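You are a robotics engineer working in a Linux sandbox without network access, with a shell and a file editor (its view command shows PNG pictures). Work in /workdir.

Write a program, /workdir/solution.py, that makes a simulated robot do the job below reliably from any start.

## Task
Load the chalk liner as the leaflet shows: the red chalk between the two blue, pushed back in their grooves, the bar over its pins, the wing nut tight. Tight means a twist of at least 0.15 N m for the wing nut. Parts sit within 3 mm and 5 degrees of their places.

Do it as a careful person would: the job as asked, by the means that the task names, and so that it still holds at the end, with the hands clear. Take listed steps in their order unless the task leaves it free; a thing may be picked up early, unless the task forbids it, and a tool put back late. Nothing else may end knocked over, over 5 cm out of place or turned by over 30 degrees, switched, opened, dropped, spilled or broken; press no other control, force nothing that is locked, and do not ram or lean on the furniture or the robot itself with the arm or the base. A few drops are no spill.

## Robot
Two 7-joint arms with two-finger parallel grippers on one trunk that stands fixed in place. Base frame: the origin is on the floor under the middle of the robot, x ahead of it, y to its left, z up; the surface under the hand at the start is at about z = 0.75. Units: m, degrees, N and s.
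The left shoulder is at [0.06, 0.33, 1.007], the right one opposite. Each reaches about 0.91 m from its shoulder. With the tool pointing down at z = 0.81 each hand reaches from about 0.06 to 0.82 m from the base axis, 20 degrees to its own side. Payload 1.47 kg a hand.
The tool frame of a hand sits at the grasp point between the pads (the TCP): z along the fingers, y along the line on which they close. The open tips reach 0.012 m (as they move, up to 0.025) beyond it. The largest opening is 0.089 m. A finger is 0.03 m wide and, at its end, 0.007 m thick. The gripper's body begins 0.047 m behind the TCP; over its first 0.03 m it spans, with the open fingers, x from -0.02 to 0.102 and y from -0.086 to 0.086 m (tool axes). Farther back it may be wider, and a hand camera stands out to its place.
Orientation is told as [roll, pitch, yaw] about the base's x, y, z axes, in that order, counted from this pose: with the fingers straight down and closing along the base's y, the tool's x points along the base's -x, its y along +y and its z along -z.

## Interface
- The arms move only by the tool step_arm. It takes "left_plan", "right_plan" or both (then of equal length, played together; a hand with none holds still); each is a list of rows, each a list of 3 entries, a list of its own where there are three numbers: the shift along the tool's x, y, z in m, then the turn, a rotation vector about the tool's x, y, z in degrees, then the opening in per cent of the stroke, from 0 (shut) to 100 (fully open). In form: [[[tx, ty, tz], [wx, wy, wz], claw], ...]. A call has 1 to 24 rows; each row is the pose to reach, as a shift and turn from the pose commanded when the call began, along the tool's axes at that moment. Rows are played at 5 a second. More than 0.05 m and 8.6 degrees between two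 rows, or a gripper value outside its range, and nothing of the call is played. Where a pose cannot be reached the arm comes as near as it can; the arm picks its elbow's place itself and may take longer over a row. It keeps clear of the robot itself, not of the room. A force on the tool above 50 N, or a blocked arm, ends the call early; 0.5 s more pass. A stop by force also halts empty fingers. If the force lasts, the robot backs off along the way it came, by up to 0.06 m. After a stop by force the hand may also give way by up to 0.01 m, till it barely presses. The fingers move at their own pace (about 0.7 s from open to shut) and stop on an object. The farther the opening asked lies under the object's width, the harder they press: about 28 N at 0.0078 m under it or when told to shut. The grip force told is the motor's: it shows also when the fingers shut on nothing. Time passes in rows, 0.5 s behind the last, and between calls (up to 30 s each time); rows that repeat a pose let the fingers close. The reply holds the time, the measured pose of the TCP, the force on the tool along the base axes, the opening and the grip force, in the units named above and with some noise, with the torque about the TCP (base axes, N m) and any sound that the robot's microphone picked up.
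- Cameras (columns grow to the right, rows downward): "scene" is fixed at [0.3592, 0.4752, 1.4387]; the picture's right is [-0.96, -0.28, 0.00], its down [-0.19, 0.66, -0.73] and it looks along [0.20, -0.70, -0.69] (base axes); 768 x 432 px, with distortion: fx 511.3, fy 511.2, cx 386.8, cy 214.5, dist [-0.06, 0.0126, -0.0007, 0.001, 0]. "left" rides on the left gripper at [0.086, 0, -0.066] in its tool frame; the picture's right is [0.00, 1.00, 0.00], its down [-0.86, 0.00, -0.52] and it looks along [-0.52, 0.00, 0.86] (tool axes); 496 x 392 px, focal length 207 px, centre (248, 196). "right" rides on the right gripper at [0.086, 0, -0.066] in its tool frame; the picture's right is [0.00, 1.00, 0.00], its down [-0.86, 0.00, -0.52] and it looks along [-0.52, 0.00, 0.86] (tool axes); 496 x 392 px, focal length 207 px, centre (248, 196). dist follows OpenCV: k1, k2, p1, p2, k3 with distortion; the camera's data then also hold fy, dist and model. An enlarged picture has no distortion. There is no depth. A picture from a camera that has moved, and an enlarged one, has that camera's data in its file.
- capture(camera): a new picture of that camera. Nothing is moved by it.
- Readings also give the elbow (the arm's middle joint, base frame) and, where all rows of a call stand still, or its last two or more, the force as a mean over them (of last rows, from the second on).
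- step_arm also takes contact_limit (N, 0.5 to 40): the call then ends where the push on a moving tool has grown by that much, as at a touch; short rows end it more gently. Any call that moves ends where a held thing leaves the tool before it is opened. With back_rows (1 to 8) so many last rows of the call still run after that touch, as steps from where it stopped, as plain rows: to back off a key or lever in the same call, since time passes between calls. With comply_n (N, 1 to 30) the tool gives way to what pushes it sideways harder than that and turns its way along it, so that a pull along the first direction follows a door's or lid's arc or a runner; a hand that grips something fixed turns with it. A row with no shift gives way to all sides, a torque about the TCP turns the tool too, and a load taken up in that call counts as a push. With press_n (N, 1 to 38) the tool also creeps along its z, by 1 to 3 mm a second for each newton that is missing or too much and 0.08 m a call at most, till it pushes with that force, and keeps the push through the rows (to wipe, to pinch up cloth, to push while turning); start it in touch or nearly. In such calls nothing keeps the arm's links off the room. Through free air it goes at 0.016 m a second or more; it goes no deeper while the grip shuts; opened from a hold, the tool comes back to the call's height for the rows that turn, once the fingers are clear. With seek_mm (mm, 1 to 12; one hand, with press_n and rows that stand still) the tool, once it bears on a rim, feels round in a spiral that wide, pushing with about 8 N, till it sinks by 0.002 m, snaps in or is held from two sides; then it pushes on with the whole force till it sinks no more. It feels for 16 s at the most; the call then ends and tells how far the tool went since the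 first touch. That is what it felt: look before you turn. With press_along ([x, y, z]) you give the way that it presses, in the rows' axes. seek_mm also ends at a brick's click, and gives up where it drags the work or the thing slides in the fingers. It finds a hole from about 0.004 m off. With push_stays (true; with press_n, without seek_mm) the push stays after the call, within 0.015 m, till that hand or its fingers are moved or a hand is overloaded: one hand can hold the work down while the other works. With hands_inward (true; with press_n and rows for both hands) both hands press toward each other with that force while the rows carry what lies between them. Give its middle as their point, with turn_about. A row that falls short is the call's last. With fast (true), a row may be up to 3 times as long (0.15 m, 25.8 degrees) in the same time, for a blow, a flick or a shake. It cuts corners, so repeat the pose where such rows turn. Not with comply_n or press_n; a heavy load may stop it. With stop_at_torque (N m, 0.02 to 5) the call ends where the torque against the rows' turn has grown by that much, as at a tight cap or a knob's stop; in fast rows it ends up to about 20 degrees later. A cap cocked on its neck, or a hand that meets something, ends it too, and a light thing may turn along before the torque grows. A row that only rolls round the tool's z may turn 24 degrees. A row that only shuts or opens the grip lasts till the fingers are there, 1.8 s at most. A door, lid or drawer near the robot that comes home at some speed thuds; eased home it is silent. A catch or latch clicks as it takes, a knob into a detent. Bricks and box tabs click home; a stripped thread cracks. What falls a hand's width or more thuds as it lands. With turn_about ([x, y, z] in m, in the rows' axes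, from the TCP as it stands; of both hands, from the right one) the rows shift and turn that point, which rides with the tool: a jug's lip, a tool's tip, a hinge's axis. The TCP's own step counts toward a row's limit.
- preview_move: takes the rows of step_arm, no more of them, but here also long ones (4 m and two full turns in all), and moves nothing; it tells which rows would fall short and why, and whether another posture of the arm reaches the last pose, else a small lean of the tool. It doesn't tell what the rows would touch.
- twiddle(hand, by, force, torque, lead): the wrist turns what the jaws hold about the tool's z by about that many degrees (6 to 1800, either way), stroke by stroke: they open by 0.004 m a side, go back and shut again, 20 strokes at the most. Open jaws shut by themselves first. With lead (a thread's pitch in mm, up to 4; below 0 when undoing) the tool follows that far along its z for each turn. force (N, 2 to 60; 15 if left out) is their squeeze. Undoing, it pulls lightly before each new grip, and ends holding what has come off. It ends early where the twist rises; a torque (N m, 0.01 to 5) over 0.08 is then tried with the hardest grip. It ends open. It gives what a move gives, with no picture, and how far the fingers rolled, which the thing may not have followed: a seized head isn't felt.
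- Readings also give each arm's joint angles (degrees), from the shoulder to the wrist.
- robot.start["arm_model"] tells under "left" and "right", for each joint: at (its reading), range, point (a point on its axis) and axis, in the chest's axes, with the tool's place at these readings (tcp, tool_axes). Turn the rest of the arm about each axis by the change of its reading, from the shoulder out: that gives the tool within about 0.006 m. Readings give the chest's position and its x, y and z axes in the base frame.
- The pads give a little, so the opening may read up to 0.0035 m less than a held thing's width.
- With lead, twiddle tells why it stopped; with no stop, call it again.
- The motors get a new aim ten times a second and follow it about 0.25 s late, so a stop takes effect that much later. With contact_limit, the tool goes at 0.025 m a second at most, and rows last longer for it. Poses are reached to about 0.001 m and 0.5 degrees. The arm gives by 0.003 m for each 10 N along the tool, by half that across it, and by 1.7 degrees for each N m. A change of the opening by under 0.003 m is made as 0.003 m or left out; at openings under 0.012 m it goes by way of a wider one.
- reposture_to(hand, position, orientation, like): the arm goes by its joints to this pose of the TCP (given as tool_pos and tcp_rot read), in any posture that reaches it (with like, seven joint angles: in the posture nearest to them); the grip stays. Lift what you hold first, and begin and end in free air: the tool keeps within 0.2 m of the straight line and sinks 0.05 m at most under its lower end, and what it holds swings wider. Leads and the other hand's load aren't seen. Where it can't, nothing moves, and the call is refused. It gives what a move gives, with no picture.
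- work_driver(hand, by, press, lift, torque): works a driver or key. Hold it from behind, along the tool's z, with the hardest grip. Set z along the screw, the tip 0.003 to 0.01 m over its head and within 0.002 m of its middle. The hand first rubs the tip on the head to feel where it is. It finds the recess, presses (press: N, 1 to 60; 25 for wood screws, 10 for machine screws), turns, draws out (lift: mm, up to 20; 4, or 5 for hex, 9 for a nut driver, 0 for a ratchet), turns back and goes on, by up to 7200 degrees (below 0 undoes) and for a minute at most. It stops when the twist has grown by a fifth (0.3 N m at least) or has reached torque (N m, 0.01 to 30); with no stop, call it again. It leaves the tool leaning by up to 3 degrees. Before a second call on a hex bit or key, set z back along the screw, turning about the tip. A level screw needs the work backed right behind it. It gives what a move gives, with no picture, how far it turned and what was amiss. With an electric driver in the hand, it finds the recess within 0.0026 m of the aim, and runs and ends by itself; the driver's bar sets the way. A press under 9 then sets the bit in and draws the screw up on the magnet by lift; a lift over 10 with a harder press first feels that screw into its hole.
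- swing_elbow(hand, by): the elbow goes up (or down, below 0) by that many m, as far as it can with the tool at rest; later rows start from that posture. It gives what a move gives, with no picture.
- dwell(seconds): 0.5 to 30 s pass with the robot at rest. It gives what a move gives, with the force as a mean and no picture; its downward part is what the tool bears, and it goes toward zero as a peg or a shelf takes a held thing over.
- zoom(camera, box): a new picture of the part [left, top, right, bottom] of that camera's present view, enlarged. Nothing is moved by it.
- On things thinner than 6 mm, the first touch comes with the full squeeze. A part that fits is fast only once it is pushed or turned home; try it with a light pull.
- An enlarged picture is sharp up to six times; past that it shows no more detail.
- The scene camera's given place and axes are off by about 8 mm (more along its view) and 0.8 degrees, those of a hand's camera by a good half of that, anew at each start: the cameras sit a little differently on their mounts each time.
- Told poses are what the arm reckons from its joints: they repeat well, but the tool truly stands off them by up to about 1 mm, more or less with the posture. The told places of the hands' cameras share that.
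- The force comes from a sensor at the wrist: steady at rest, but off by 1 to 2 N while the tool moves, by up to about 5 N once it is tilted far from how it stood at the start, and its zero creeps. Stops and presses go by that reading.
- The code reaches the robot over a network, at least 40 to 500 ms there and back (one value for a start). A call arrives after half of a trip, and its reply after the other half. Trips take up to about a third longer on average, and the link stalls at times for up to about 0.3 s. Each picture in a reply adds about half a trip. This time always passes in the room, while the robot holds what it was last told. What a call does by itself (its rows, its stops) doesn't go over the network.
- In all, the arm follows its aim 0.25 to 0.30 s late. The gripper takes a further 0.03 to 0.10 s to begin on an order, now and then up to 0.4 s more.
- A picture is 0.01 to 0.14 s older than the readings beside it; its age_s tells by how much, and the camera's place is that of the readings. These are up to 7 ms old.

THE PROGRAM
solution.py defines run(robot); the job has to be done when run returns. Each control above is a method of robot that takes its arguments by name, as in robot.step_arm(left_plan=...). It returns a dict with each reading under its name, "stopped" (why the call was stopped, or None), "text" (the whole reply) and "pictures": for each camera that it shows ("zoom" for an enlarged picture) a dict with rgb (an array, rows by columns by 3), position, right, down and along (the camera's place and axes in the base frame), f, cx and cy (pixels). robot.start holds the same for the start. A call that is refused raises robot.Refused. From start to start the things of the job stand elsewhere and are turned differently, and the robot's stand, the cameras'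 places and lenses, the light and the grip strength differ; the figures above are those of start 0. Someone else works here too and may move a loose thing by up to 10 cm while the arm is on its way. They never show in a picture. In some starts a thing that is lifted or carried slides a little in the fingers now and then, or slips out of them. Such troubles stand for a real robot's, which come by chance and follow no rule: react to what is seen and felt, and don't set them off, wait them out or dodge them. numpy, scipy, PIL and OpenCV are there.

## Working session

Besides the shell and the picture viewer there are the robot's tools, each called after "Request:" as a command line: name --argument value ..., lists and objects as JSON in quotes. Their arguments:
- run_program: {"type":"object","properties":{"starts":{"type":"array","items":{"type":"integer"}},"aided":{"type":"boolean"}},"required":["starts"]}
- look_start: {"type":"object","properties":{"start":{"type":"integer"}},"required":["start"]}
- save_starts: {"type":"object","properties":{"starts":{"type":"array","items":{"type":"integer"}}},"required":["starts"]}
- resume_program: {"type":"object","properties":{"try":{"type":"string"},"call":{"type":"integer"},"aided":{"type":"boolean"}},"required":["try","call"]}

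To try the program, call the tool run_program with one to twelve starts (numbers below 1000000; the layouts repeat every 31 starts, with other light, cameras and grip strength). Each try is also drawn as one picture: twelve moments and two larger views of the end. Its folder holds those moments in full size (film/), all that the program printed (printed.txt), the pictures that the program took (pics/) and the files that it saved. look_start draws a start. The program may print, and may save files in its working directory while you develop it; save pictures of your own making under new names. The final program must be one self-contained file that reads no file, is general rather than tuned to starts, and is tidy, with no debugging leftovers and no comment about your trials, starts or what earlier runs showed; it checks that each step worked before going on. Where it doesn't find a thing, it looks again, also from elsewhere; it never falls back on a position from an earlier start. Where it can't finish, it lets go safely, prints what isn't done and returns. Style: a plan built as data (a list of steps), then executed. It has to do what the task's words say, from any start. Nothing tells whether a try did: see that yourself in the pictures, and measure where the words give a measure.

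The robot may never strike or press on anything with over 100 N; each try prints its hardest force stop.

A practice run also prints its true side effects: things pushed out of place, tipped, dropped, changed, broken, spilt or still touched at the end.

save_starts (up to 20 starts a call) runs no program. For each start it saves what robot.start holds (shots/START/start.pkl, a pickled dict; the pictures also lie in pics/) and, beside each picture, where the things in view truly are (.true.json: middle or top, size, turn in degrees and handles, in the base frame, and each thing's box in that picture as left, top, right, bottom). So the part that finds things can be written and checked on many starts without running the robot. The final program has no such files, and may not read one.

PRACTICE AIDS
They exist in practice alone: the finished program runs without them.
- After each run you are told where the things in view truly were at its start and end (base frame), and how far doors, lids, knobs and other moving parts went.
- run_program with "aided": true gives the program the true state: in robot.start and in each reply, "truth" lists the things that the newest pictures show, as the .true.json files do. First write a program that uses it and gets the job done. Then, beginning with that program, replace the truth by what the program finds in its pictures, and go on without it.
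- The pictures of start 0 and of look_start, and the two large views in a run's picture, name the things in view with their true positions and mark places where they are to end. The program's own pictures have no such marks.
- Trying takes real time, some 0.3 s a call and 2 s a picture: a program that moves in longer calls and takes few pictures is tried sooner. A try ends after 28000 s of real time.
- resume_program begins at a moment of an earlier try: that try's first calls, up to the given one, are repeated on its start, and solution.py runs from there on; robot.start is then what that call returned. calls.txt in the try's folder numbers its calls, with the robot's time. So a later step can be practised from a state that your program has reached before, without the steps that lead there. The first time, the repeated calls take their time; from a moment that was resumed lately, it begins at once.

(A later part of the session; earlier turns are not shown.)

Request:
run_program --starts '[27,6,9,21]' --aided true

```text
start 27: the program ran to its end; ended at 781 s after 520 calls; force stops 0; side effects: none; picture: runs/026_start27/film.png
truly, at the start (base frame, m): blue chalk middle [0.576, -0.235, 0.775], turned -90.0 degrees; red chalk middle [0.531, -0.235, 0.775], turned -90.0 degrees; blue chalk middle [0.621, -0.235, 0.775], turned -90.0 degrees; clamp bar middle [0.57, 0.17, 0.774], turned 180.0 degrees; wing nut middle [0.658, 0.177, 0.768], turned -70.0 degrees; liner holder middle [0.575, -0.008, 0.781], turned 180.0 degrees; liner parts board middle [0.595, -0.03, 0.764], turned -90.0 degrees
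truly, at the end (base frame, m): blue chalk middle [0.566, -0.092, 0.778], turned 107.0 degrees; red chalk middle [0.6, -0.082, 0.778], turned 106.0 degrees; blue chalk middle [0.633, -0.072, 0.778], turned 106.0 degrees; clamp bar middle [0.588, -0.044, 0.787], turned -163.0 degrees; wing nut middle [0.586, -0.034, 0.8], turned -149.0 degrees; manila folder cover middle [0.726, -0.52, 0.759], turned to -0.0 degrees (shut 0.0, open 182.0); white-clipped folder cover middle [0.739, -0.508, 0.766], turned to -0.0 degrees (shut 0.0, open 182.0); navy folder cover middle [0.727, -0.548, 0.754], turned to -0.0 degrees (shut 0.0, open 182.0); navy folder middle [0.732, -0.535, 0.752], turned -97.0 degrees; white-clipped folder middle [0.745, -0.495, 0.763], turned -98.0 degrees
truly, parts that move: manila folder cover turns from 0 (shut) to 182 (open) degrees: -0 at the start, -0 to -0 on the way, -0 at the end; white-clipped folder cover turns from 0 (shut) to 182 (open) degrees: -0 at the start, -0 to -0 on the way, -0 at the end; navy folder cover turns from 0 (shut) to 182 (open) degrees: -0 at the start, -0 to -0 on the way, -0 at the end; stationery drawer slides from 0 (shut) to 270 (open) mm: 0 at the start, 0 to 0 on the way, 0 at the end
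753.9]   on_holder wing nut [ 0.87  1.45 -0.31] 38.7
[ 753.9]   on_stud #127 True score 0.65 n 145 0.8 0.4 1.2 0.1 -0.1 -148.0 h 0.37 holder 581.3 -23.0 763.3 0.0 0.1 3.9
[ 760.9] STOP right stopped in row 2 (right hand): the torque grew by the amount asked; the commanded pose is now the measured one at [585.  -34.3 825. ] F [-0.9 -1.2  1.2] M [-0.01 -0.02 -0.02]
[ 760.9]   spin 138 {'press_n': 28, 'stop_at_torque': 0.3} wrist 12 -> 15 moved [ 1.6  1.  -0.1] z 825.0 F [-0.9 -1.2  1.2] M [-0.01 -0.02 -0.02] w 2.9
[ 760.9]     ease z 825.0 F [-0.9 -1.2  1.2] M [-0.01 -0.02 -0.02]
done: the wing nut tight
[ 762.2] == check_all ()
[ 762.2]   on_holder blue chalk [-0.46 -0.42 -0.02] 0.4
[ 764.5]   see holder #128 score 0.64 n 403 moved [ 0.7  1.2 -0. ] at 582.0 -21.8 763.2 -0.2 0.1 16.3
[ 764.5]   see blue chalk #128 True score 0.89 n 68 moved [ 0.7 -0.4 -0.2] at 566.2 -92.1 778.3 -0.0 0.0 106.2
[ 764.5]   on_holder blue chalk [ 0.07 -1.03 -0.22] 0.2
[ 764.5]   on_holder red chalk [ 0.22  0.23 -0.17] 0.4
[ 766.1]   see holder #129 score 0.80 n 337 moved [-0.1 -0.1 -0.1] at 581.9 -22.0 763.2 0.0 0.0 16.3
[ 766.1]   see red chalk #129 True score 0.84 n 68 moved [ 0.3 -0.6  0.2] at 599.7 -81.8 778.1 0.1 -0.0 105.9
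[ 766.1]   on_holder red chalk [ 0.31 -0.37  0.02] 0.3
[ 766.1]   on_holder blue chalk [ 0.4  -0.1  -0.14] 0.4
[ 767.6]   see holder #130 score 0.80 n 357 moved [-0.1  0.3  0. ] at 581.8 -21.6 763.2 0.0 0.0 16.3
[ 767.6]   see blue chalk #130 True score 0.81 n 80 moved [-0.2 -0.4  0.1] at 633.0 -71.8 778.1 0.0 -0.0 106.0
[ 767.6]   on_holder blue chalk [ 0.13 -0.46  0.01] 0.3
[ 767.6]   on_holder bar [-0.08  0.42  0.03] 0.3
[ 769.0]   see holder #131 score 0.80 n 357 moved [0.1 0.1 0. ] at 581.9 -21.5 763.2 0.0 0.0 16.3
[ 769.0]   see bar #131 True score 0.80 n 176 moved [ 0.2 -0.7 -0. ] at 588.2 -43.4 787.2 0.2 -0.1 16.6
[ 769.0]   on_holder bar [-0.04 -0.31  0.02] 0.3
[ 769.0]   on_holder wing nut [ 3.48  2.03 -1.32] 27.3
[ 771.2]   see holder #132 score 0.78 n 321 moved [-0.2 -0.4  0.1] at 581.7 -21.9 763.3 -0.0 0.0 16.2
[ 771.2]   on_holder wing nut [ 3.48  2.03 -1.32] 27.3
[ 771.2]   on_stud #133 True score 0.62 n 212 0.3 0.0 1.3 1.5 0.4 -165.2 h 0.75 holder 581.7 -21.9 763.3 -0.0 0.0 16.2
[ 771.2]   on_holder wing nut [-0.   -0.    0.75] 14.8
done: every part seen in its place
[ 771.2] == hands_clear ()
[ 781.1]   reposture right [-38.7, -9.8, 13.8, 120.8, 2.9, 69.1, -116.1] -> [-111.9, 48.6, 112.2, 117.2, -43.9, 87.2, -77.2]
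done: the hands clear

start 6: the program ran to its end; ended at 747 s after 468 calls; force stops 0; side effects: none; picture: runs/026_start6/film.png
truly, at the start (base frame, m): blue chalk middle [0.576, -0.235, 0.775], turned -90.0 degrees; red chalk middle [0.531, -0.235, 0.775], turned -90.0 degrees; blue chalk middle [0.621, -0.235, 0.775], turned -90.0 degrees; clamp bar middle [0.57, 0.17, 0.774], turned 180.0 degrees; wing nut middle [0.681, 0.172, 0.768], turned -56.0 degrees; liner holder middle [0.575, -0.008, 0.781], turned 180.0 degrees; liner parts board middle [0.595, -0.03, 0.764], turned -90.0 degrees; stationery drawer middle [0.364, 0.05, 0.637], slid to 0.0 (shut 0.0, open 0.27); index card middle [0.66, 0.37, 0.751], turned -87.0 degrees
truly, at the end (base frame, m): blue chalk middle [0.57, -0.102, 0.778], turned 103.0 degrees; red chalk middle [0.604, -0.095, 0.778], turned 103.0 degrees; blue chalk middle [0.638, -0.087, 0.778], turned 102.0 degrees; clamp bar middle [0.595, -0.056, 0.787], turned -167.0 degrees; wing nut middle [0.593, -0.047, 0.8], turned -147.0 degrees; index card middle [0.66, 0.37, 0.751], turned -87.0 degrees; manila folder cover middle [0.726, -0.52, 0.759], turned to -0.0 degrees (shut 0.0, open 182.0); white-clipped folder cover middle [0.739, -0.508, 0.766], turned to -0.0 degrees (shut 0.0, open 182.0); navy folder cover middle [0.727, -0.548, 0.754], turned to -0.0 degrees (shut 0.0, open 182.0); navy folder middle [0.732, -0.535, 0.752], turned -97.0 degrees; white-clipped folder middle [0.745, -0.495, 0.763], turned -98.0 degrees; rubber stamp middle [0.76, 0.38, 0.789], turned -85.0 degrees
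truly, parts that move: stationery drawer slides from 0 (shut) to 270 (open) mm: 0 at the start, 0 to 0 on the way, 0 at the end; manila folder cover turns from 0 (shut) to 182 (open) degrees: -0 at the start, -0 to -0 on the way, -0 at the end; white-clipped folder cover turns from 0 (shut) to 182 (open) degrees: -0 at the start, -0 to -0 on the way, -0 at the end; navy folder cover turns from 0 (shut) to 182 (open) degrees: -0 at the start, -0 to -0 on the way, -0 at the end
[ 721.6]   on_holder wing nut [ 1.6   1.02 -0.8 ] 40.7
[ 721.6]   on_stud #101 True score 0.60 n 190 0.9 0.4 1.4 0.3 0.3 -145.9 h 0.47 holder 591.8 -33.5 763.2 -0.3 0.1 3.6
[ 728.8] STOP right stopped in row 2 (right hand): the torque grew by the amount asked; the commanded pose is now the measured one at [594.2 -46.  825. ] F [-0.4 -1.2  0.4] M [0.14 0.   0.03]
[ 728.8]   spin 137 {'press_n': 28, 'stop_at_torque': 0.3} wrist 13 -> 16 moved [-0.1 -0.6  0.3] z 825.0 F [-0.4 -1.2  0.4] M [0.14 0.   0.03] w 3.2
[ 728.8]     ease z 825.0 F [-0.4 -1.2  0.4] M [0.14 0.   0.03]
done: the wing nut tight
[ 730.2] == check_all ()
[ 730.2]   on_holder blue chalk [-0.07  0.04 -0.15] 0.1
[ 733.3]   see holder #102 score 0.64 n 345 moved [-1.3 -0.9 -0.1] at 590.5 -34.4 763.1 -0.4 0.3 12.7
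[ 733.3]   see blue chalk #102 True score 0.80 n 65 moved [ 0.1  0.  -0.4] at 570.1 -102.4 778.1 0.0 -0.0 102.8
[ 733.3]   on_holder blue chalk [ 0.01  0.06 -0.54] 0.4
[ 733.3]   on_holder red chalk [ 0.01  0.01 -0.18] 0.4
[ 734.9]   see holder #103 score 0.78 n 349 moved [-0.2  0.1 -0.1] at 590.4 -34.3 762.9 -0.1 0.2 12.7
[ 734.9]   see red chalk #103 True score 0.79 n 80 moved [-0.3 -0.1  0.1] at 603.8 -94.9 777.9 0.0 -0.0 102.4
[ 734.9]   on_holder red chalk [-0.26 -0.01 -0.12] 0.3
[ 734.9]   on_holder blue chalk [-0.01  0.01 -0.34] 0.9
[ 736.5]   see holder #104 score 0.78 n 351 moved [0.1 0.1 0. ] at 590.5 -34.3 763.0 -0.1 0.2 12.6
[ 736.5]   see blue chalk #104 True score 0.86 n 80 moved [-0.1  0.   0.4] at 638.1 -87.1 777.9 0.0 -0.0 101.6
[ 736.5]   on_holder blue chalk [-0.12  0.05  0.02] 1.0
[ 736.5]   on_holder bar [-0.28 -0.14 -0.1 ] 0.2
[ 738.1]   see holder #105 score 0.78 n 347 moved [-0.2 -0.   0. ] at 590.3 -34.3 763.0 -0.1 0.2 12.6
[ 738.1]   see bar #105 True score 0.77 n 177 moved [-0.3  0.6  0. ] at 594.8 -55.7 786.9 -0.1 0.1 12.7
[ 738.1]   on_holder bar [-0.41  0.53 -0.08] 0.1
[ 738.1]   on_holder wing nut [ 1.17  0.13 -1.03] 29.7
[ 739.9]   see holder #106 score 0.76 n 334 moved [-0.1 -0.  -0. ] at 590.2 -34.3 763.0 -0.2 0.2 12.7
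[ 739.9]   on_holder wing nut [ 1.17  0.13 -1.03] 29.7
[ 739.9]   on_stud #107 True score 0.55 n 215 0.4 -0.2 2.1 0.2 -0.1 -159.6 h 1.31 holder 590.2 -34.3 763.0 -0.2 0.2 12.7
[ 739.9]   on_holder wing nut [ 0.   -0.    1.31] 20.4
done: every part seen in its place
[ 739.9] == hands_clear ()
[ 746.8]   reposture right [-62.3, -12.1, 35.6, 120.5, 7.4, 69.6, -119.9] -> [-111.9, 48.5, 112.3, 117.1, -43.8, 87.3, -77.4]
done: the hands clear

start 9: the program ran to its end; ended at 461 s after 308 calls; force stops 0; side effects: liner nut on the floor; picture: runs/026_start9/film.png
truly, at the start (base frame, m): blue chalk middle [0.576, -0.285, 0.775], turned -90.0 degrees; red chalk middle [0.531, -0.285, 0.775], turned -90.0 degrees; blue chalk middle [0.621, -0.285, 0.775], turned -90.0 degrees; clamp bar middle [0.57, 0.12, 0.774], turned 180.0 degrees; wing nut middle [0.683, 0.137, 0.768], turned -136.0 degrees; liner holder middle [0.575, -0.058, 0.781], turned 180.0 degrees; liner parts board middle [0.595, -0.08, 0.764], turned -90.0 degrees
truly, at the end (base frame, m): blue chalk middle [0.539, -0.136, 0.778], turned 89.0 degrees; red chalk middle [0.574, -0.137, 0.778], turned -91.0 degrees; blue chalk middle [0.609, -0.137, 0.778], turned 89.0 degrees; clamp bar middle [0.574, -0.097, 0.787], turned 179.0 degrees; wing nut middle [0.421, 0.452, 0.006], turned -93.0 degrees; index card middle [0.66, 0.32, 0.751], turned -87.0 degrees; manila folder cover middle [0.726, -0.57, 0.759], turned to -0.0 degrees (shut 0.0, open 182.0); white-clipped folder cover middle [0.739, -0.558, 0.766], turned to -0.0 degrees (shut 0.0, open 182.0); white-clipped folder middle [0.745, -0.545, 0.763], turned -98.0 degrees; navy folder cover middle [0.727,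 -0.598, 0.754], turned to -0.0 degrees (shut 0.0, open 182.0); navy folder middle [0.732, -0.585, 0.752], turned -97.0 degrees
truly, parts that move: manila folder cover turns from 0 (shut) to 182 (open) degrees: -0 at the start, -0 to -0 on the way, -0 at the end; white-clipped folder cover turns from 0 (shut) to 182 (open) degrees: -0 at the start, -0 to -0 on the way, -0 at the end; navy folder cover turns from 0 (shut) to 182 (open) degrees: -0 at the start, -0 to -0 on the way, -0 at the end; stationery drawer slides from 0 (shut) to 270 (open) mm: 0 at the start, 0 to 0 on the way, 0 at the end
e left hand falls short of its pose
[ 446.2] == make_safe ()
[ 446.2] == ready_holder ()
[ 447.1] SHORT left hand out of reach, approached as far as the arm can: row 1 (row 1: joint 6, 7 at its end (1 is at the shoulder); short by 0.009 m and 7.0 degrees) [55.7, 76.3, -85.8, 47.6, -101.4, -93.9, 175.8]
[ 447.9] SHORT left hand out of reach, approached as far as the arm can: row 1 (row 1: joint 6, 7 at its end (1 is at the shoulder); short by 0.008 m and 7.0 degrees) [56.6, 76.1, -85.8, 49.5, -101.3, -93.4, 175.3]
[ 448.8] SHORT left hand out of reach, approached as far as the arm can: row 1 (row 1: joint 6, 7 at its end (1 is at the shoulder); short by 0.009 m and 8.0 degrees) [56.7, 77.5, -88.8, 49.6, -98.5, -94.7, 175.5]
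  setback: the left hand falls short of its pose
[ 448.8] == make_safe ()
[ 448.8] == ready_holder ()
[ 449.7] SHORT left hand out of reach, approached as far as the arm can: row 1 (row 1: joint 6, 7 at its end (1 is at the shoulder); short by 0.009 m and 8.0 degrees) [56.7, 77.4, -88.7, 49.6, -98.5, -94.7, 175.5]
[ 450.5] SHORT left hand out of reach, approached as far as the arm can: row 1 (row 1: joint 6, 7 at its end (1 is at the shoulder); short by 0.009 m and 8.0 degrees) [57.1, 77.4, -88.8, 50.5, -98.6, -94.6, 175.5]
[ 451.4] SHORT left hand out of reach, approached as far as the arm can: row 1 (row 1: joint 6, 7 at its end (1 is at the shoulder); short by 0.009 m and 7.0 degrees) [57.5, 77.4, -88.9, 51.1, -98.6, -94.5, 175.7]
  setback: the left hand falls short of its pose
[ 451.4] == make_safe ()
[ 451.4] == hands_clear ()
[ 452.2] SHORT left hand out of reach, approached as far as the arm can: row 1 (row 1: joint 6, 7 at its end (1 is at the shoulder); short by 0.009 m and 0.0 degrees) [57.8, 75.9, -89.3, 51.8, -99.2, -95.4, 175.2]
[ 453.1] SHORT left hand out of reach, approached as far as the arm can: row 1 (row 1: joint 6, 7 at its end (1 is at the shoulder); short by 0.02 m and 0.0 degrees) [58.0, 75.0, -89.7, 51.6, -99.9, -95.8, 175.4]
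[ 461.4]   reposture left [19.3, 35.1, -69.4, 86.0, -147.0, -82.2, 38.5] -> [-112.0, 48.7, 112.5, 117.5, -44.1, 87.2, -77.0]
NOT DONE: the holder found and clear; a blue chalk back in the far groove; the red chalk back in the middle groove; a blue chalk back in the near groove; the bar over its pins; the chalks still right back; the wing nut on its thread; the wing nut run down; the chalks right back before they are clamped; the wing nut tight; every part seen in its place; the hands clear

start 21: the program ran to its end; ended at 611 s after 464 calls; force stops 0; side effects: none; picture: runs/026_start21/film.png
truly, at the start (base frame, m): blue chalk middle [0.726, -0.335, 0.775], turned -90.0 degrees; red chalk middle [0.681, -0.335, 0.775], turned -90.0 degrees; blue chalk middle [0.771, -0.335, 0.775], turned -90.0 degrees; clamp bar middle [0.72, 0.07, 0.774], turned 180.0 degrees; wing nut middle [0.815, 0.07, 0.771], turned -90.0 degrees
truly, at the end (base frame, m): blue chalk middle [0.782, -0.088, 0.778], turned -169.0 degrees; red chalk middle [0.789, -0.122, 0.778], turned -169.0 degrees; blue chalk middle [0.796, -0.156, 0.778], turned -169.0 degrees; clamp bar middle [0.749, -0.13, 0.787], turned -79.0 degrees; wing nut middle [0.741, -0.131, 0.8], turned -156.0 degrees
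truly, parts that move: stationery drawer slides from 0 (shut) to 270 (open) mm: 0 at the start, 0 to 0 on the way, 0 at the end; white-clipped folder cover turns from 0 (shut) to 182 (open) degrees: -0 at the start, -0 to -0 on the way, -0 at the end; manila folder cover turns from 0 (shut) to 182 (open) degrees: -0 at the start, -0 to -0 on the way, -0 at the end; navy folder cover turns from 0 (shut) to 182 (open) degrees: -0 at the start, -0 to -0 on the way, -0 at the end
81 -0.5 ] 60.1
[ 587.4]   on_stud #114 True score 0.62 n 187 0.4 -1.1 1.3 -0.6 -0.5 -68.3 h 0.26 holder 724.6 -133.6 763.6 -0.5 -0.0 96.5
[ 593.2] STOP right stopped in row 2 (right hand): the torque grew by the amount asked; the commanded pose is now the measured one at [ 739.8 -131.1  825. ] F [-0.6  0.7  2.2] M [-0.13  0.05 -0.01]
[ 593.2]   spin 160 {'press_n': 28, 'stop_at_torque': 0.3} wrist -10 -> -6 moved [ 0.8  0.4 -0.2] z 825.0 F [-0.6  0.7  2.2] M [-0.13  0.05 -0.01] w 2.7
[ 594.4]     ease z 825.0 F [0.8 1.2 0.5] M [-0.13  0.06  0.03]
done: the wing nut tight
[ 595.5] == check_all ()
[ 595.5]   on_holder blue chalk [-0.49 -0.81 -0.15] 0.4
[ 597.5]   see holder #115 score 0.68 n 365 moved [ 3.   0.4 -0.1] at 727.6 -133.2 763.5 -0.4 -0.1 100.7
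[ 597.5]   see blue chalk #115 True score 0.68 n 84 moved [ 0.2  0.2 -0.3] at 796.0 -156.2 778.5 -0.0 0.1 10.4
[ 597.5]   on_holder blue chalk [-0.35 -1.07 -0.45] 0.5
[ 597.5]   on_holder red chalk [-0.38 -0.79 -0.17] 0.3
[ 599.1]   see holder #116 score 0.71 n 357 moved [-0.3 -0.3  0. ] at 727.3 -133.5 763.5 -0.3 -0.2 100.7
[ 599.1]   see red chalk #116 True score 0.81 n 83 moved [ 0.1  0.2 -0.1] at 789.1 -122.0 778.6 -0.0 0.0 10.5
[ 599.1]   on_holder red chalk [-0.22 -0.92 -0.29] 0.4
[ 599.1]   on_holder blue chalk [ 0.16 -0.31  0.05] 0.6
[ 600.2]   see holder #117 score 0.71 n 364 moved [ 0.2  0.1 -0.1] at 727.4 -133.4 763.5 -0.3 -0.1 100.7
[ 600.2]   see blue chalk #117 True score 0.71 n 82 moved [-0.   0.1 -0.2] at 782.0 -87.1 778.4 -0.1 -0.0 -170.1
[ 600.2]   on_holder blue chalk [ 0.25 -0.29 -0.18] 0.9
[ 600.2]   on_holder bar [-0.17  0.65  0.  ] 0.3
[ 601.3]   see holder #118 score 0.71 n 363 moved [ 0.1  0.2 -0. ] at 727.5 -133.2 763.5 -0.2 -0.0 100.7
[ 601.3]   see bar #118 True score 0.74 n 228 moved [ 0.3 -0.1  0. ] at 749.2 -129.4 787.5 -0.0 -0.1 100.7
[ 601.3]   on_holder bar [-0.35  0.4   0.01] 0.1
[ 601.3]   on_holder wing nut [ 0.73 -3.35 -1.44] 72.3
[ 602.8]   see holder #119 score 0.72 n 392 moved [ 0.5 -0.3  0.3] at 728.0 -133.5 763.7 -0.6 -0.4 100.8
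[ 602.8]   on_holder wing nut [ 0.73 -3.35 -1.44] 72.3
[ 602.8]   on_stud #120 True score 0.58 n 213 0.3 -0.2 1.4 0.7 -0.7 -76.7 h 0.86 holder 728.0 -133.5 763.7 -0.6 -0.4 100.8
[ 602.8]   on_holder wing nut [-0.   -0.    0.86] 76.7
done: every part seen in its place
[ 602.8] == hands_clear ()
[ 611.2]   reposture right [-16.1, -10.2, -6.9, 121.3, -1.2, 68.9, -112.6] -> [-112.5, 48.8, 112.8, 117.8, -44.2, 86.8, -77.1]
done: the hands clear
```

```bash
cd /workdir && grep -v "on_holder" runs/026_start27/printed.txt | sed -n '/== start_nut/,$p' | cut -c1-230 | head -220
```

```text
[ 320.0] == start_nut ()
[ 322.6]   confirm wing nut #59 True best 0.67 667.3 178.8 768.7 87.0 -43.0 -65.5
[ 322.6] pick wing nut left cost 1.50 w 17.3 tool [659.2 175.7 788.1] z [-0. -0. -1.] x [-0.36  0.93  0.  ] held 0.0 8.6 19.5 16.8 -118.7 118.7
[ 334.6]   see wing nut #60 True score 0.76 n 172 moved [-1.2  0.   0. ] at 666.0 178.8 768.7 86.8 -44.3 -66.3
[ 337.8]   see wing nut #61 True score 0.74 n 169 moved [-0.1  0.1  0.1] at 666.0 178.9 768.7 86.7 -44.4 -66.3
[ 341.5]   held #62 -0.8 7.8 20.3 14.2 -118.5 118.8 score ['0.77', '0.77'] w 17.3
[ 341.5] put_down 496.8 110.7 768.7 -16.4 118.6 118.6 tool z [ 0.02  0.01 -1.  ] x [ 1.   -0.03  0.02] wrist_at -39
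[ 343.2] STOP left stopped in row 2 (left hand): the held thing left the tool; the commanded pose is now the measured one at [657.8 175.9 826.6] F [-0.1  0.1  0. ] M [-0.02 -0.02 -0.02]
  setback: the left hand was stopped: stopped in row 2 (left hand): the held thing left the tool; the commanded pose is now the measured one
[ 343.2] == make_safe ()
[ 350.7]   confirm wing nut #64 True best 0.67 668.1 178.6 768.6 85.5 -48.9 -70.9
[ 350.7] == ready_holder ()
[ 356.1]   confirm holder #65 True best 0.71 574.2 -23.9 762.8 -0.0 -0.2 0.7
[ 357.7]   see holder #66 score 0.72 n 338 moved [-0.7  0.6  0.3] at 573.5 -23.3 763.1 0.0 -0.3 0.7
[ 357.7]   see bar #66 True score 0.84 n 191 moved [ 0.  -0.2  0.2] at 573.5 -45.5 787.2 0.0 -0.1 0.5
done: the holder found and clear
[ 357.7] == seat_chalk (2,)
[ 359.3]   see holder #67 score 0.74 n 362 moved [-0.1  0.1 -0. ] at 573.4 -23.3 763.1 0.0 -0.2 0.7
[ 359.3]   see blue chalk #67 True score 0.89 n 75 moved [ 0.2 -0.2  0. ] at 609.2 -85.3 778.1 0.0 0.0 -90.1
done: a blue chalk back in the far groove
[ 359.3] == seat_chalk (1,)
[ 360.7]   see holder #68 score 0.74 n 363 moved [ 0.1 -0.3  0.1] at 573.5 -23.6 763.2 -0.0 -0.3 0.7
[ 360.7]   see red chalk #68 True score 0.91 n 75 moved [-0.3  0.1  0. ] at 574.2 -85.5 778.2 0.0 0.0 -89.2
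done: the red chalk back in the middle groove
[ 360.7] == seat_chalk (0,)
[ 362.0]   see holder #69 score 0.73 n 358 moved [-0.  -0.  -0.1] at 573.4 -23.6 763.1 0.1 -0.3 0.7
[ 362.0]   see blue chalk #69 True score 0.95 n 65 moved [0.1 0.2 0.1] at 539.5 -86.3 778.1 -0.0 -0.0 -89.3
done: a blue chalk back in the near groove
[ 362.0] == seat_bar ()
[ 363.4]   see holder #70 score 0.74 n 362 moved [0.  0.1 0. ] at 573.5 -23.5 763.1 0.1 -0.3 0.7
[ 363.4]   see bar #70 True score 0.83 n 191 moved [ 0.  0. -0.] at 573.5 -45.6 787.1 0.1 -0.0 0.5
done: the bar over its pins
[ 363.4] == check_chalks ()
[ 364.8]   see holder #71 score 0.74 n 364 moved [ 0.  -0.1  0.1] at 573.5 -23.6 763.1 -0.0 -0.2 0.7
[ 364.8]   see blue chalk #71 True score 0.95 n 65 moved [-0.  -0.1 -0.1] at 539.5 -86.3 778.1 -0.0 -0.0 -89.4
[ 366.2]   see holder #72 score 0.74 n 361 moved [0.1 0.1 0. ] at 573.6 -23.5 763.1 0.0 -0.2 0.7
[ 366.2]   see red chalk #72 True score 0.90 n 75 moved [-0.  0.  0.] at 574.2 -85.5 778.1 0.0 0.0 -89.2
[ 367.6]   see holder #73 score 0.74 n 363 moved [-0. -0.  0.] at 573.5 -23.5 763.2 0.0 -0.2 0.7
[ 367.6]   see blue chalk #73 True score 0.87 n 76 moved [ 0. -0. -0.] at 609.3 -85.6 778.1 0.0 0.0 -90.1
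done: the chalks still right back
[ 367.6] == start_nut ()
[ 370.2]   confirm wing nut #74 True best 0.66 667.8 178.1 768.6 85.4 -48.9 -70.8
[ 370.2] pick wing nut left cost 1.50 w 17.3 tool [659.4 176.  788.1] z [ 0.  0. -1.] x [-0.24  0.97  0.  ] held 0.0 8.6 19.5 17.0 -118.5 118.5
[ 376.4]   see wing nut #75 True score 0.75 n 172 moved [-0.   0.4  0. ] at 667.8 178.5 768.7 85.4 -49.2 -70.7
[ 380.6]   see wing nut #76 True score 0.74 n 169 moved [0.2 0.1 0. ] at 668.0 178.6 768.7 85.3 -49.4 -70.7
[ 383.8]   held #77 -1.8 7.8 20.8 15.5 -118.7 119.1 score ['0.75', '0.76'] w 17.3
[ 383.8] put_down 496.8 110.7 768.7 -16.4 118.6 118.6 tool z [ 0.01  0.   -1.  ] x [ 1.   -0.01  0.01] wrist_at -40
[ 389.8]   held #78 -1.5 7.7 21.0 14.6 -119.8 117.8 score ['0.70', '0.72'] w 17.3
[ 393.6] STOP left stopped in row 7 (left hand): the force on the tool changed by as much as was asked; the commanded pose now li at [497.8 119.4 787.9] F [-0.2  0.2  0.8] M [ 0.01 -0.05 -0.02]
[ 398.5]   confirm wing nut #79 True best 0.61 497.2 111.7 768.7 -23.0 114.2 113.7
[ 398.5] pick wing nut left cost 1.18 w 34.8 tool [490.6 128.3 784.5] z [ 0.4  -0.01 -0.92] x [0.01 1.   0.  ] held -16.5 -0.0 17.3 -69.2 69.2 -69.3
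[ 406.6]   see wing nut #80 True score 0.65 n 176 moved [-0.9 -0.9  0.1] at 496.4 110.8 768.8 -24.8 114.5 114.4
[ 409.7]   see wing nut #81 True score 0.59 n 190 moved [-0.1  0.4 -0. ] at 496.2 111.1 768.8 -25.8 114.6 114.8
[ 413.5]   held #82 -18.2 -1.1 18.4 -64.9 71.4 -61.7 score ['0.62', '0.64'] w 34.7
[ 413.5] put_down 414.9 39.3 752.6 22.0 -0.1 -0.3 tool z [-0.14 -0.92 -0.38] x [ 0.04 -0.38  0.92] wrist_at 40
[ 422.4]   held #83 -17.2 -1.0 17.3 -64.5 71.0 -62.3 score ['0.71', '0.70'] w 34.7
[ 426.2] STOP left stopped in row 6 (left hand): the force on the tool changed by as much as was asked; the commanded pose now li at [416.4  48.8 774.9] F [-1.   1.4  0.6] M [-0.09 -0.12  0.25]
[ 432.7]   confirm wing nut #84 True best 0.58 414.0 41.4 750.2 -0.1 0.0 -0.2
[ 432.7] pick wing nut left cost 0.00 w 2.8 tool [414.   41.5 784.9] z [-0. -0. -1.] x [-1.  0.  0.] held 0.0 -0.0 34.7 -0.0 -180.0 -0.0
[ 439.8]   see wing nut #85 True score 0.63 n 178 moved [-0.8 -0.2  0.1] at 413.2 41.2 750.3 0.1 0.2 0.2
[ 442.8]   see wing nut #86 True score 0.68 n 182 moved [-0.3 -0.1 -0. ] at 412.9 41.1 750.3 0.0 0.0 -0.1
[ 445.9]   held #87 1.2 -0.9 33.6 0.0 -180.0 0.2 score ['0.62'] w 2.9
[ 455.3]   see holder #88 score 0.72 n 297 moved [ 0.7 -0.2 -0.1] at 574.2 -23.8 763.1 -0.1 -0.1 0.8
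[ 455.3]   held #88 1.2 -1.0 34.5 -0.1 -180.0 0.2 score ['0.72', '0.51'] w 2.9
[ 457.9]   see holder #89 score 0.75 n 263 moved [ 0.3 -0.2  0. ] at 574.5 -24.0 763.1 -0.1 -0.1 0.8
[ 457.9]   held #89 1.2 -1.0 34.5 0.5 -180.0 0.0 score ['0.75', '0.48'] w 2.9
[ 461.6]     play [0. 0. 0.] z 837.5 F [-0.36  0.26 -0.08]
[ 463.4] STOP left stopped in row 6 (left hand): the force on the tool changed by as much as was asked; the commanded pose now li at [575.3 -38.1 832.4] F [ 0.3  0.2 -0.1] M [-0.09  0.   -0.01]
[ 463.4]   lower ended 4.7 above
[ 465.2]   spin 50 {'press_n': 4, 'stop_at_torque': 0.12} wrist -121 -> -74 moved [-0.3 -0.3 -0.2] z 832.2 F [0.9 0.7 4.1] M [ 0.   -0.03  0.01] w 2.9
[ 466.7]     play [-0. -0. -1.] z 832.2 F [1.87 0.21 2.75]
[ 468.3]     play [-0. -0. -1.] z 832.3 F [1.99 0.2  2.34]
[ 469.8]     play [-0. -0. -1.] z 832.3 F [0.39 0.36 1.08]
[ 471.4]     play [-0. -0. -1.] z 832.6 F [-0.25  0.04 -1.59]
[ 472.9]     play [0. 0. 1.] z 832.3 F [-0.16  0.09 -1.55]
[ 474.3]   see holder #90 score 0.69 n 284 moved [-1.2 -0.5  0.1] at 573.3 -24.5 763.3 -0.1 0.1 0.0
[ 474.3]   on_stud #91 True score 0.65 n 145 0.9 0.3 7.3 0.2 0.1 -158.2 h 6.39 holder 573.3 -24.5 763.3 -0.1 0.1 0.0
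done: the wing nut on its thread
[ 474.3] == run_nut_down ()
[ 476.0]   see holder #92 score 0.73 n 296 moved [ 0.1 -0.1 -0. ] at 573.4 -24.6 763.2 -0.1 0.1 0.1
[ 476.0]   on_stud #93 True score 0.66 n 187 0.8 0.5 7.3 0.0 0.2 -158.0 h 6.34 holder 573.4 -24.6 763.2 -0.1 0.1 0.1
[ 484.7]   spin 180 {'press_n': 12, 'stop_at_torque': 0.12} wrist -75 -> 96 moved [ 1.1 -0.1 -0.7] z 832.0 F [-2.   3.4 11.4] M [ 0.07 -0.01  0.01] w 2.9
[ 486.0]     ease z 832.1 F [0.6 0.9 5.4] M [ 0.03 -0.11  0.01]
[ 494.1]   see holder #94 score 0.73 n 295 moved [-0.   0.2  0.1] at 573.4 -24.4 763.3 -0.1 0.0 0.2
[ 494.1]   on_stud #95 True score 0.64 n 145 0.8 0.4 6.8 -0.1 -0.0 22.9 h 5.95 holder 573.4 -24.4 763.3 -0.1 0.0 0.2
[ 502.2]   spin 180 {'press_n': 12, 'stop_at_torque': 0.12} wrist -73 -> 96 moved [ 1.4  0.2 -0.4] z 831.3 F [-1.9  3.6 11.8] M [0.05 0.08 0.01] w 2.9
[ 503.6]     ease z 831.3 F [-0.4  2.   7.1] M [0.   0.01 0.  ]
[ 511.4]   see holder #96 score 0.66 n 350 moved [ 0.3  0.9 -0. ] at 573.7 -23.5 763.3 -0.0 0.0 -0.1
[ 511.4]   on_stud #97 True score 0.63 n 145 0.9 0.2 6.3 0.2 0.0 -155.9 h 5.46 holder 573.7 -23.5 763.3 -0.0 0.0 -0.1
[ 520.3]   spin 180 {'press_n': 12, 'stop_at_torque': 0.12} wrist -71 -> 97 moved [ 1.6  0.3 -1.1] z 830.2 F [-1.8  4.4 11.6] M [ 0.14 -0.02  0.01] w 2.9
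[ 521.6]     ease z 830.3 F [-0.3  2.8  7.1] M [ 0.08 -0.11  0.  ]
[ 529.5]   see holder #98 score 0.71 n 304 moved [-0.   0.2 -0.1] at 573.6 -23.2 763.2 -0.0 0.1 -0.3
[ 529.5]   on_stud #99 True score 0.64 n 145 0.9 0.4 5.7 0.0 -0.1 25.1 h 4.76 holder 573.6 -23.2 763.2 -0.0 0.1 -0.3
[ 538.0]   spin 180 {'press_n': 12, 'stop_at_torque': 0.12} wrist -69 -> 98 moved [ 0.4 -0.1 -0.8] z 830.0 F [-1.7  3.7 10.6] M [0.05 0.12 0.01] w 2.9
[ 539.4]     ease z 830.0 F [-0.3  2.2  7. ] M [0.03 0.07 0.  ]
[ 547.2]   see holder #100 score 0.73 n 290 moved [ 0.6 -0.5  0.1] at 574.2 -23.7 763.4 -0.2 0.1 -0.5
[ 547.2]   on_stud #101 True score 0.64 n 145 0.9 0.4 5.3 0.2 0.2 -153.8 h 4.36 holder 574.2 -23.7 763.4 -0.2 0.1 -0.5
[ 556.5]   spin 180 {'press_n': 12, 'stop_at_torque': 0.12} wrist -68 -> 98 moved [ 1.2  0.  -0.7] z 829.9 F [-2.7  3.8 11.1] M [0.   0.09 0.01] w 2.9
[ 557.8]     ease z 829.9 F [-1.   2.2  6.6] M [-0.01  0.04  0.01]
[ 565.7]   see holder #102 score 0.72 n 284 moved [ 0.9 -0.3 -0.2] at 575.1 -24.0 763.2 -0.1 -0.0 -0.8
[ 565.7]   on_stud #103 True score 0.64 n 187 0.8 0.4 4.6 0.1 -0.2 27.7 h 3.75 holder 575.1 -24.0 763.2 -0.1 -0.0 -0.8
[ 573.0]   spin 180 {'press_n': 12, 'stop_at_torque': 0.12} wrist -68 -> 98 moved [ 0.8 -0.1 -0.4] z 829.3 F [-2.5  4.  11.4] M [0.04 0.11 0.01] w 2.9
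[ 574.4]     ease z 829.3 F [-0.7  2.6  6.8] M [-0.01  0.06  0.01]
[ 582.3]   see holder #104 score 0.73 n 291 moved [ 1.  -0.   0.1] at 576.1 -24.0 763.3 -0.1 0.0 -1.1
[ 582.3]   on_stud #105 True score 0.64 n 145 0.8 0.5 4.4 0.3 0.2 -151.0 h 3.40 holder 576.1 -24.0 763.3 -0.1 0.0 -1.1
[ 591.0]   spin 180 {'press_n': 12, 'stop_at_torque': 0.12} wrist -68 -> 98 moved [ 1.1 -0.2 -0.9] z 828.1 F [-2.8  3.4 11. ] M [0.04 0.12 0.  ] w 2.9
[ 592.4]     ease z 828.1 F [-1.2  1.9  6.8] M [-0.01  0.04  0.01]
[ 600.6]   see holder #106 score 0.74 n 298 moved [ 0.2 -0.2 -0. ] at 576.3 -24.2 763.3 -0.1 -0.0 -1.4
[ 600.6]   on_stud #107 True score 0.64 n 145 0.8 0.5 3.8 0.2 -0.1 30.2 h 2.95 holder 576.3 -24.2 763.3 -0.1 -0.0 -1.4
[ 607.9]   spin 180 {'press_n': 12, 'stop_at_torque': 0.12} wrist -67 -> 98 moved [ 1.5  0.5 -0.5] z 828.6 F [-2.1  2.9 10. ] M [0.02 0.06 0.01] w 2.9
[ 609.3]     ease z 828.6 F [-0.8  2.   7.2] M [-0.01  0.01  0.01]
[ 617.1]   see holder #108 score 0.75 n 293 moved [ 0.5 -0.  -0.1] at 576.8 -24.3 763.2 -0.0 -0.1 -1.9
[ 617.1]   on_stud #109 True score 0.66 n 145 1.0 0.6 3.3 0.2 0.0 -148.6 h 2.21 holder 576.8 -24.3 763.2 -0.0 -0.1 -1.9
[ 625.9]   spin 180 {'press_n': 12, 'stop_at_torque': 0.12} wrist -67 -> 98 moved [ 2.1  0.3 -1. ] z 827.5 F [-0.9  3.1 11.4] M [ 0.11 -0.07  0.01] w 2.9
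[ 627.2]     ease z 827.5 F [1.7 1.  5.2] M [ 0.03 -0.14  0.  ]
done: the wing nut run down
[ 629.0] == check_chalks ()
[ 631.8]   see holder #110 score 0.72 n 371 moved [ 2.  -0.6  0.1] at 578.8 -24.9 763.3 -0.0 -0.2 -2.2
[ 631.8]   see blue chalk #110 True score 0.86 n 86 moved [-0.6 -4.4 -0. ] at 541.0 -90.2 778.3 -0.0 -0.0 -91.8
[ 631.8] push_back blue chalk 0.004776570325489449
[ 641.9]   reposture left [-33.4, -10.2, 9.1, 120.8, 1.9, 69.3, -114.9] -> [-112.0, 48.6, 112.3, 117.5, -43.9, 86.8, -77.5]
[ 655.7]   see holder #111 score 0.77 n 275 moved [-0.4  0.4 -0.1] at 578.4 -24.5 763.2 0.0 0.1 -3.1
[ 655.7]   see blue chalk #111 True score 0.86 n 76 moved [-0.5 -0.4 -0. ] at 539.6 -84.9 778.2 -0.0 0.0 87.3
[ 657.5]   see holder #112 score 0.82 n 331 moved [-0.2 -0.2  0. ] at 578.1 -24.7 763.2 -0.0 0.2 -3.1
[ 657.5]   see red chalk #112 True score 0.87 n 82 moved [-0.2 -5.8 -0. ] at 574.6 -92.4 778.2 0.0 0.0 -92.3
[ 657.5] push_back red chalk 0.005770946679428832
[ 670.2]   see holder #113 score 0.75 n 286 moved [0.4 0.7 0.1] at 578.5 -24.0 763.3 -0.1 -0.0 -3.2
[ 670.2]   see red chalk #113 True score 0.84 n 75 moved [ 0.2  0.2 -0.2] at 575.3 -85.7 778.3 0.0 -0.0 86.5
[ 672.0]   see holder #114 score 0.80 n 306 moved [-0.3 -0.3 -0.1] at 578.2 -24.3 763.2 -0.0 0.1 -3.1
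[ 672.0]   see blue chalk #114 True score 0.94 n 80 moved [-0.1 -4.4  0.2] at 609.7 -92.9 778.2 -0.0 -0.0 -93.2
[ 672.0] push_back blue chalk 0.004830341861665741
[ 684.0]   see holder #115 score 0.76 n 285 moved [0.5 0.5 0. ] at 578.7 -23.8 763.3 -0.1 -0.1 -3.1
[ 684.0]   see blue chalk #115 True score 0.91 n 75 moved [ 0.4 -0.1 -0.1] at 610.7 -87.7 778.3 0.0 -0.0 86.5
done: the chalks right back before they are clamped
[ 684.0] == tighten ()
[ 686.7]   see holder #116 score 0.76 n 333 moved [-1.  -0.2  0. ] at 577.7 -24.0 763.3 0.1 0.1 -3.1
[ 686.7]   on_stud #117 True score 0.65 n 206 0.7 0.3 2.6 0.1 -0.0 32.7 h 1.80 holder 577.7 -24.0 763.3 0.1 0.1 -3.1
[ 690.2]   see holder #118 score 0.74 n 301 moved [-0.  -0.4  0.2] at 577.7 -24.3 763.5 -0.1 0.1 -3.0
[ 690.2]   on_stud #119 True score 0.62 n 145 0.8 0.6 2.9 0.3 -0.2 32.7 h 2.00 holder 577.7 -24.3 763.5 -0.1 0.1 -3.0
[ 698.0]   spin 123 {'press_n': 28, 'stop_at_torque': 0.3} wrist 27 -> 138 moved [ 0.  -0.3 -0.5] z 826.0 F [-10.6  -8.9  26.6] M [-0.12  0.27  0.04] w 2.9
[ 699.4]     ease z 826.0 F [-4.4 -4.6 14.2] M [-0.08  0.1   0.04]
[ 707.2]   see holder #120 score 0.69 n 132 moved [ 1.6 -0.4 -0.5] at 579.4 -24.8 762.9 0.2 0.1 -2.7
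[ 707.2]   on_stud #121 True score 0.70 n 187 0.1 1.7 2.4 1.0 0.8 -90.3 h 0.92 holder 579.4 -24.8 762.9 0.2 0.1 -2.7
[ 715.4]   spin 179 {'press_n': 28, 'stop_at_torque': 0.3} wrist -29 -> 133 moved [ 0.3  2.6 -1. ] z 825.4 F [-10.4  -4.7  27.8] M [-0.04  0.32  0.01] w 2.9
[ 716.8]     ease z 825.5 F [-4.1 -0.2 14.2] M [0.03 0.11 0.02]
[ 725.0]   see holder #122 score 0.72 n 175 moved [0.5 0.2 0. ] at 579.9 -24.6 763.0 0.1 -0.0 -2.5
[ 725.0]   on_stud #123 True score 0.64 n 145 0.0 1.6 2.2 -0.2 -0.0 90.8 h 0.80 holder 579.9 -24.6 763.0 0.1 -0.0 -2.5
[ 733.3]   spin 180 {'press_n': 28, 'stop_at_torque': 0.3} wrist -33 -> 130 moved [ 0.7  1.6 -0.6] z 825.0 F [-10.2  -4.6  25.9] M [-0.19  0.21  0.02] w 2.9
[ 734.6]     ease z 825.0 F [-2.1  0.9 12.1] M [-0.13  0.02  0.02]
[ 743.0]   see holder #124 score 0.69 n 152 moved [ 1.4  0.3 -0. ] at 581.3 -24.3 762.9 0.0 0.2 -2.1
[ 743.0]   on_stud #125 True score 0.69 n 186 0.0 1.5 1.7 1.3 0.4 -89.4 h 0.39 holder 581.3 -24.3 762.9 0.0 0.2 -2.1
[ 750.2] STOP right stopped in row 4 (right hand): the torque grew by the amount asked; the commanded pose is now the measured one at [582.6 -36.3 825. ] F [-1.2 -2.4  3.7] M [ 0.1  -0.07 -0.04]
[ 750.2]   spin 180 {'press_n': 28, 'stop_at_torque': 0.3} wrist -35 -> 12 moved [ 1.   0.5 -0.1] z 825.0 F [-1.2 -2.4  3.7] M [ 0.1  -0.07 -0.04] w 2.9
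[ 751.6]     ease z 825.0 F [ 0.8 -0.9  0.5] M [ 0.11 -0.09 -0.03]
[ 753.9]   see holder #126 score 0.75 n 323 moved [0.  1.3 0.3] at 581.3 -23.0 763.3 0.0 0.1 3.9
[ 753.9]   on_stud #127 True score 0.65 n 145 0.8 0.4 1.2 0.1 -0.1 -148.0 h 0.37 holder 581.3 -23.0 763.3 0.0 0.1 3.9
[ 760.9] STOP right stopped in row 2 (right hand): the torque grew by the amount asked; the commanded pose is now the measured one at [585.  -34.3 825. ] F [-0.9 -1.2  1.2] M [-0.01 -0.02 -0.02]
[ 760.9]   spin 138 {'press_n': 28, 'stop_at_torque': 0.3} wrist 12 -> 15 moved [ 1.6  1.  -0.1] z 825.0 F [-0.9 -1.2  1.2] M [-0.01 -0.02 -0.02] w 2.9
[ 760.9]     ease z 825.0 F [-0.9 -1.2  1.2] M [-0.01 -0.02 -0.02]
done: the wing nut tight
[ 762.2] == check_all ()
[ 764.5]   see holder #128 score 0.64 n 403 moved [ 0.7  1.2 -0. ] at 582.0 -21.8 763.2 -0.2 0.1 16.3
[ 764.5]   see blue chalk #128 True score 0.89 n 68 moved [ 0.7 -0.4 -0.2] at 566.2 -92.1 778.3 -0.0 0.0 106.2
[ 766.1]   see holder #129 score 0.80 n 337 moved [-0.1 -0.1 -0.1] at 581.9 -22.0 763.2 0.0 0.0 16.3
[ 766.1]   see red chalk #129 True score 0.84 n 68 moved [ 0.3 -0.6  0.2] at 599.7 -81.8 778.1 0.1 -0.0 105.9
[ 767.6]   see holder #130 score 0.80 n 357 moved [-0.1  0.3  0. ] at 581.8 -21.6 763.2 0.0 0.0 16.3
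[ 767.6]   see blue chalk #130 True score 0.81 n 80 moved [-0.2 -0.4  0.1] at 633.0 -71.8 778.1 0.0 -0.0 106.0
[ 769.0]   see holder #131 score 0.80 n 357 moved [0.1 0.1 0. ] at 581.9 -21.5 763.2 0.0 0.0 16.3
[ 769.0]   see bar #131 True score 0.80 n 176 moved [ 0.2 -0.7 -0. ] at 588.2 -43.4 787.2 0.2 -0.1 16.6
[ 771.2]   see holder #132 score 0.78 n 321 moved [-0.2 -0.4  0.1] at 581.7 -21.9 763.3 -0.0 0.0 16.2
[ 771.2]   on_stud #133 True score 0.62 n 212 0.3 0.0 1.3 1.5 0.4 -165.2 h 0.75 holder 581.7 -21.9 763.3 -0.0 0.0 16.2
done: every part seen in its place
[ 771.2] == hands_clear ()
[ 781.1]   reposture right [-38.7, -9.8, 13.8, 120.8, 2.9, 69.1, -116.1] -> [-111.9, 48.6, 112.2, 117.2, -43.9, 87.2, -77.2]
done: the hands clear
```

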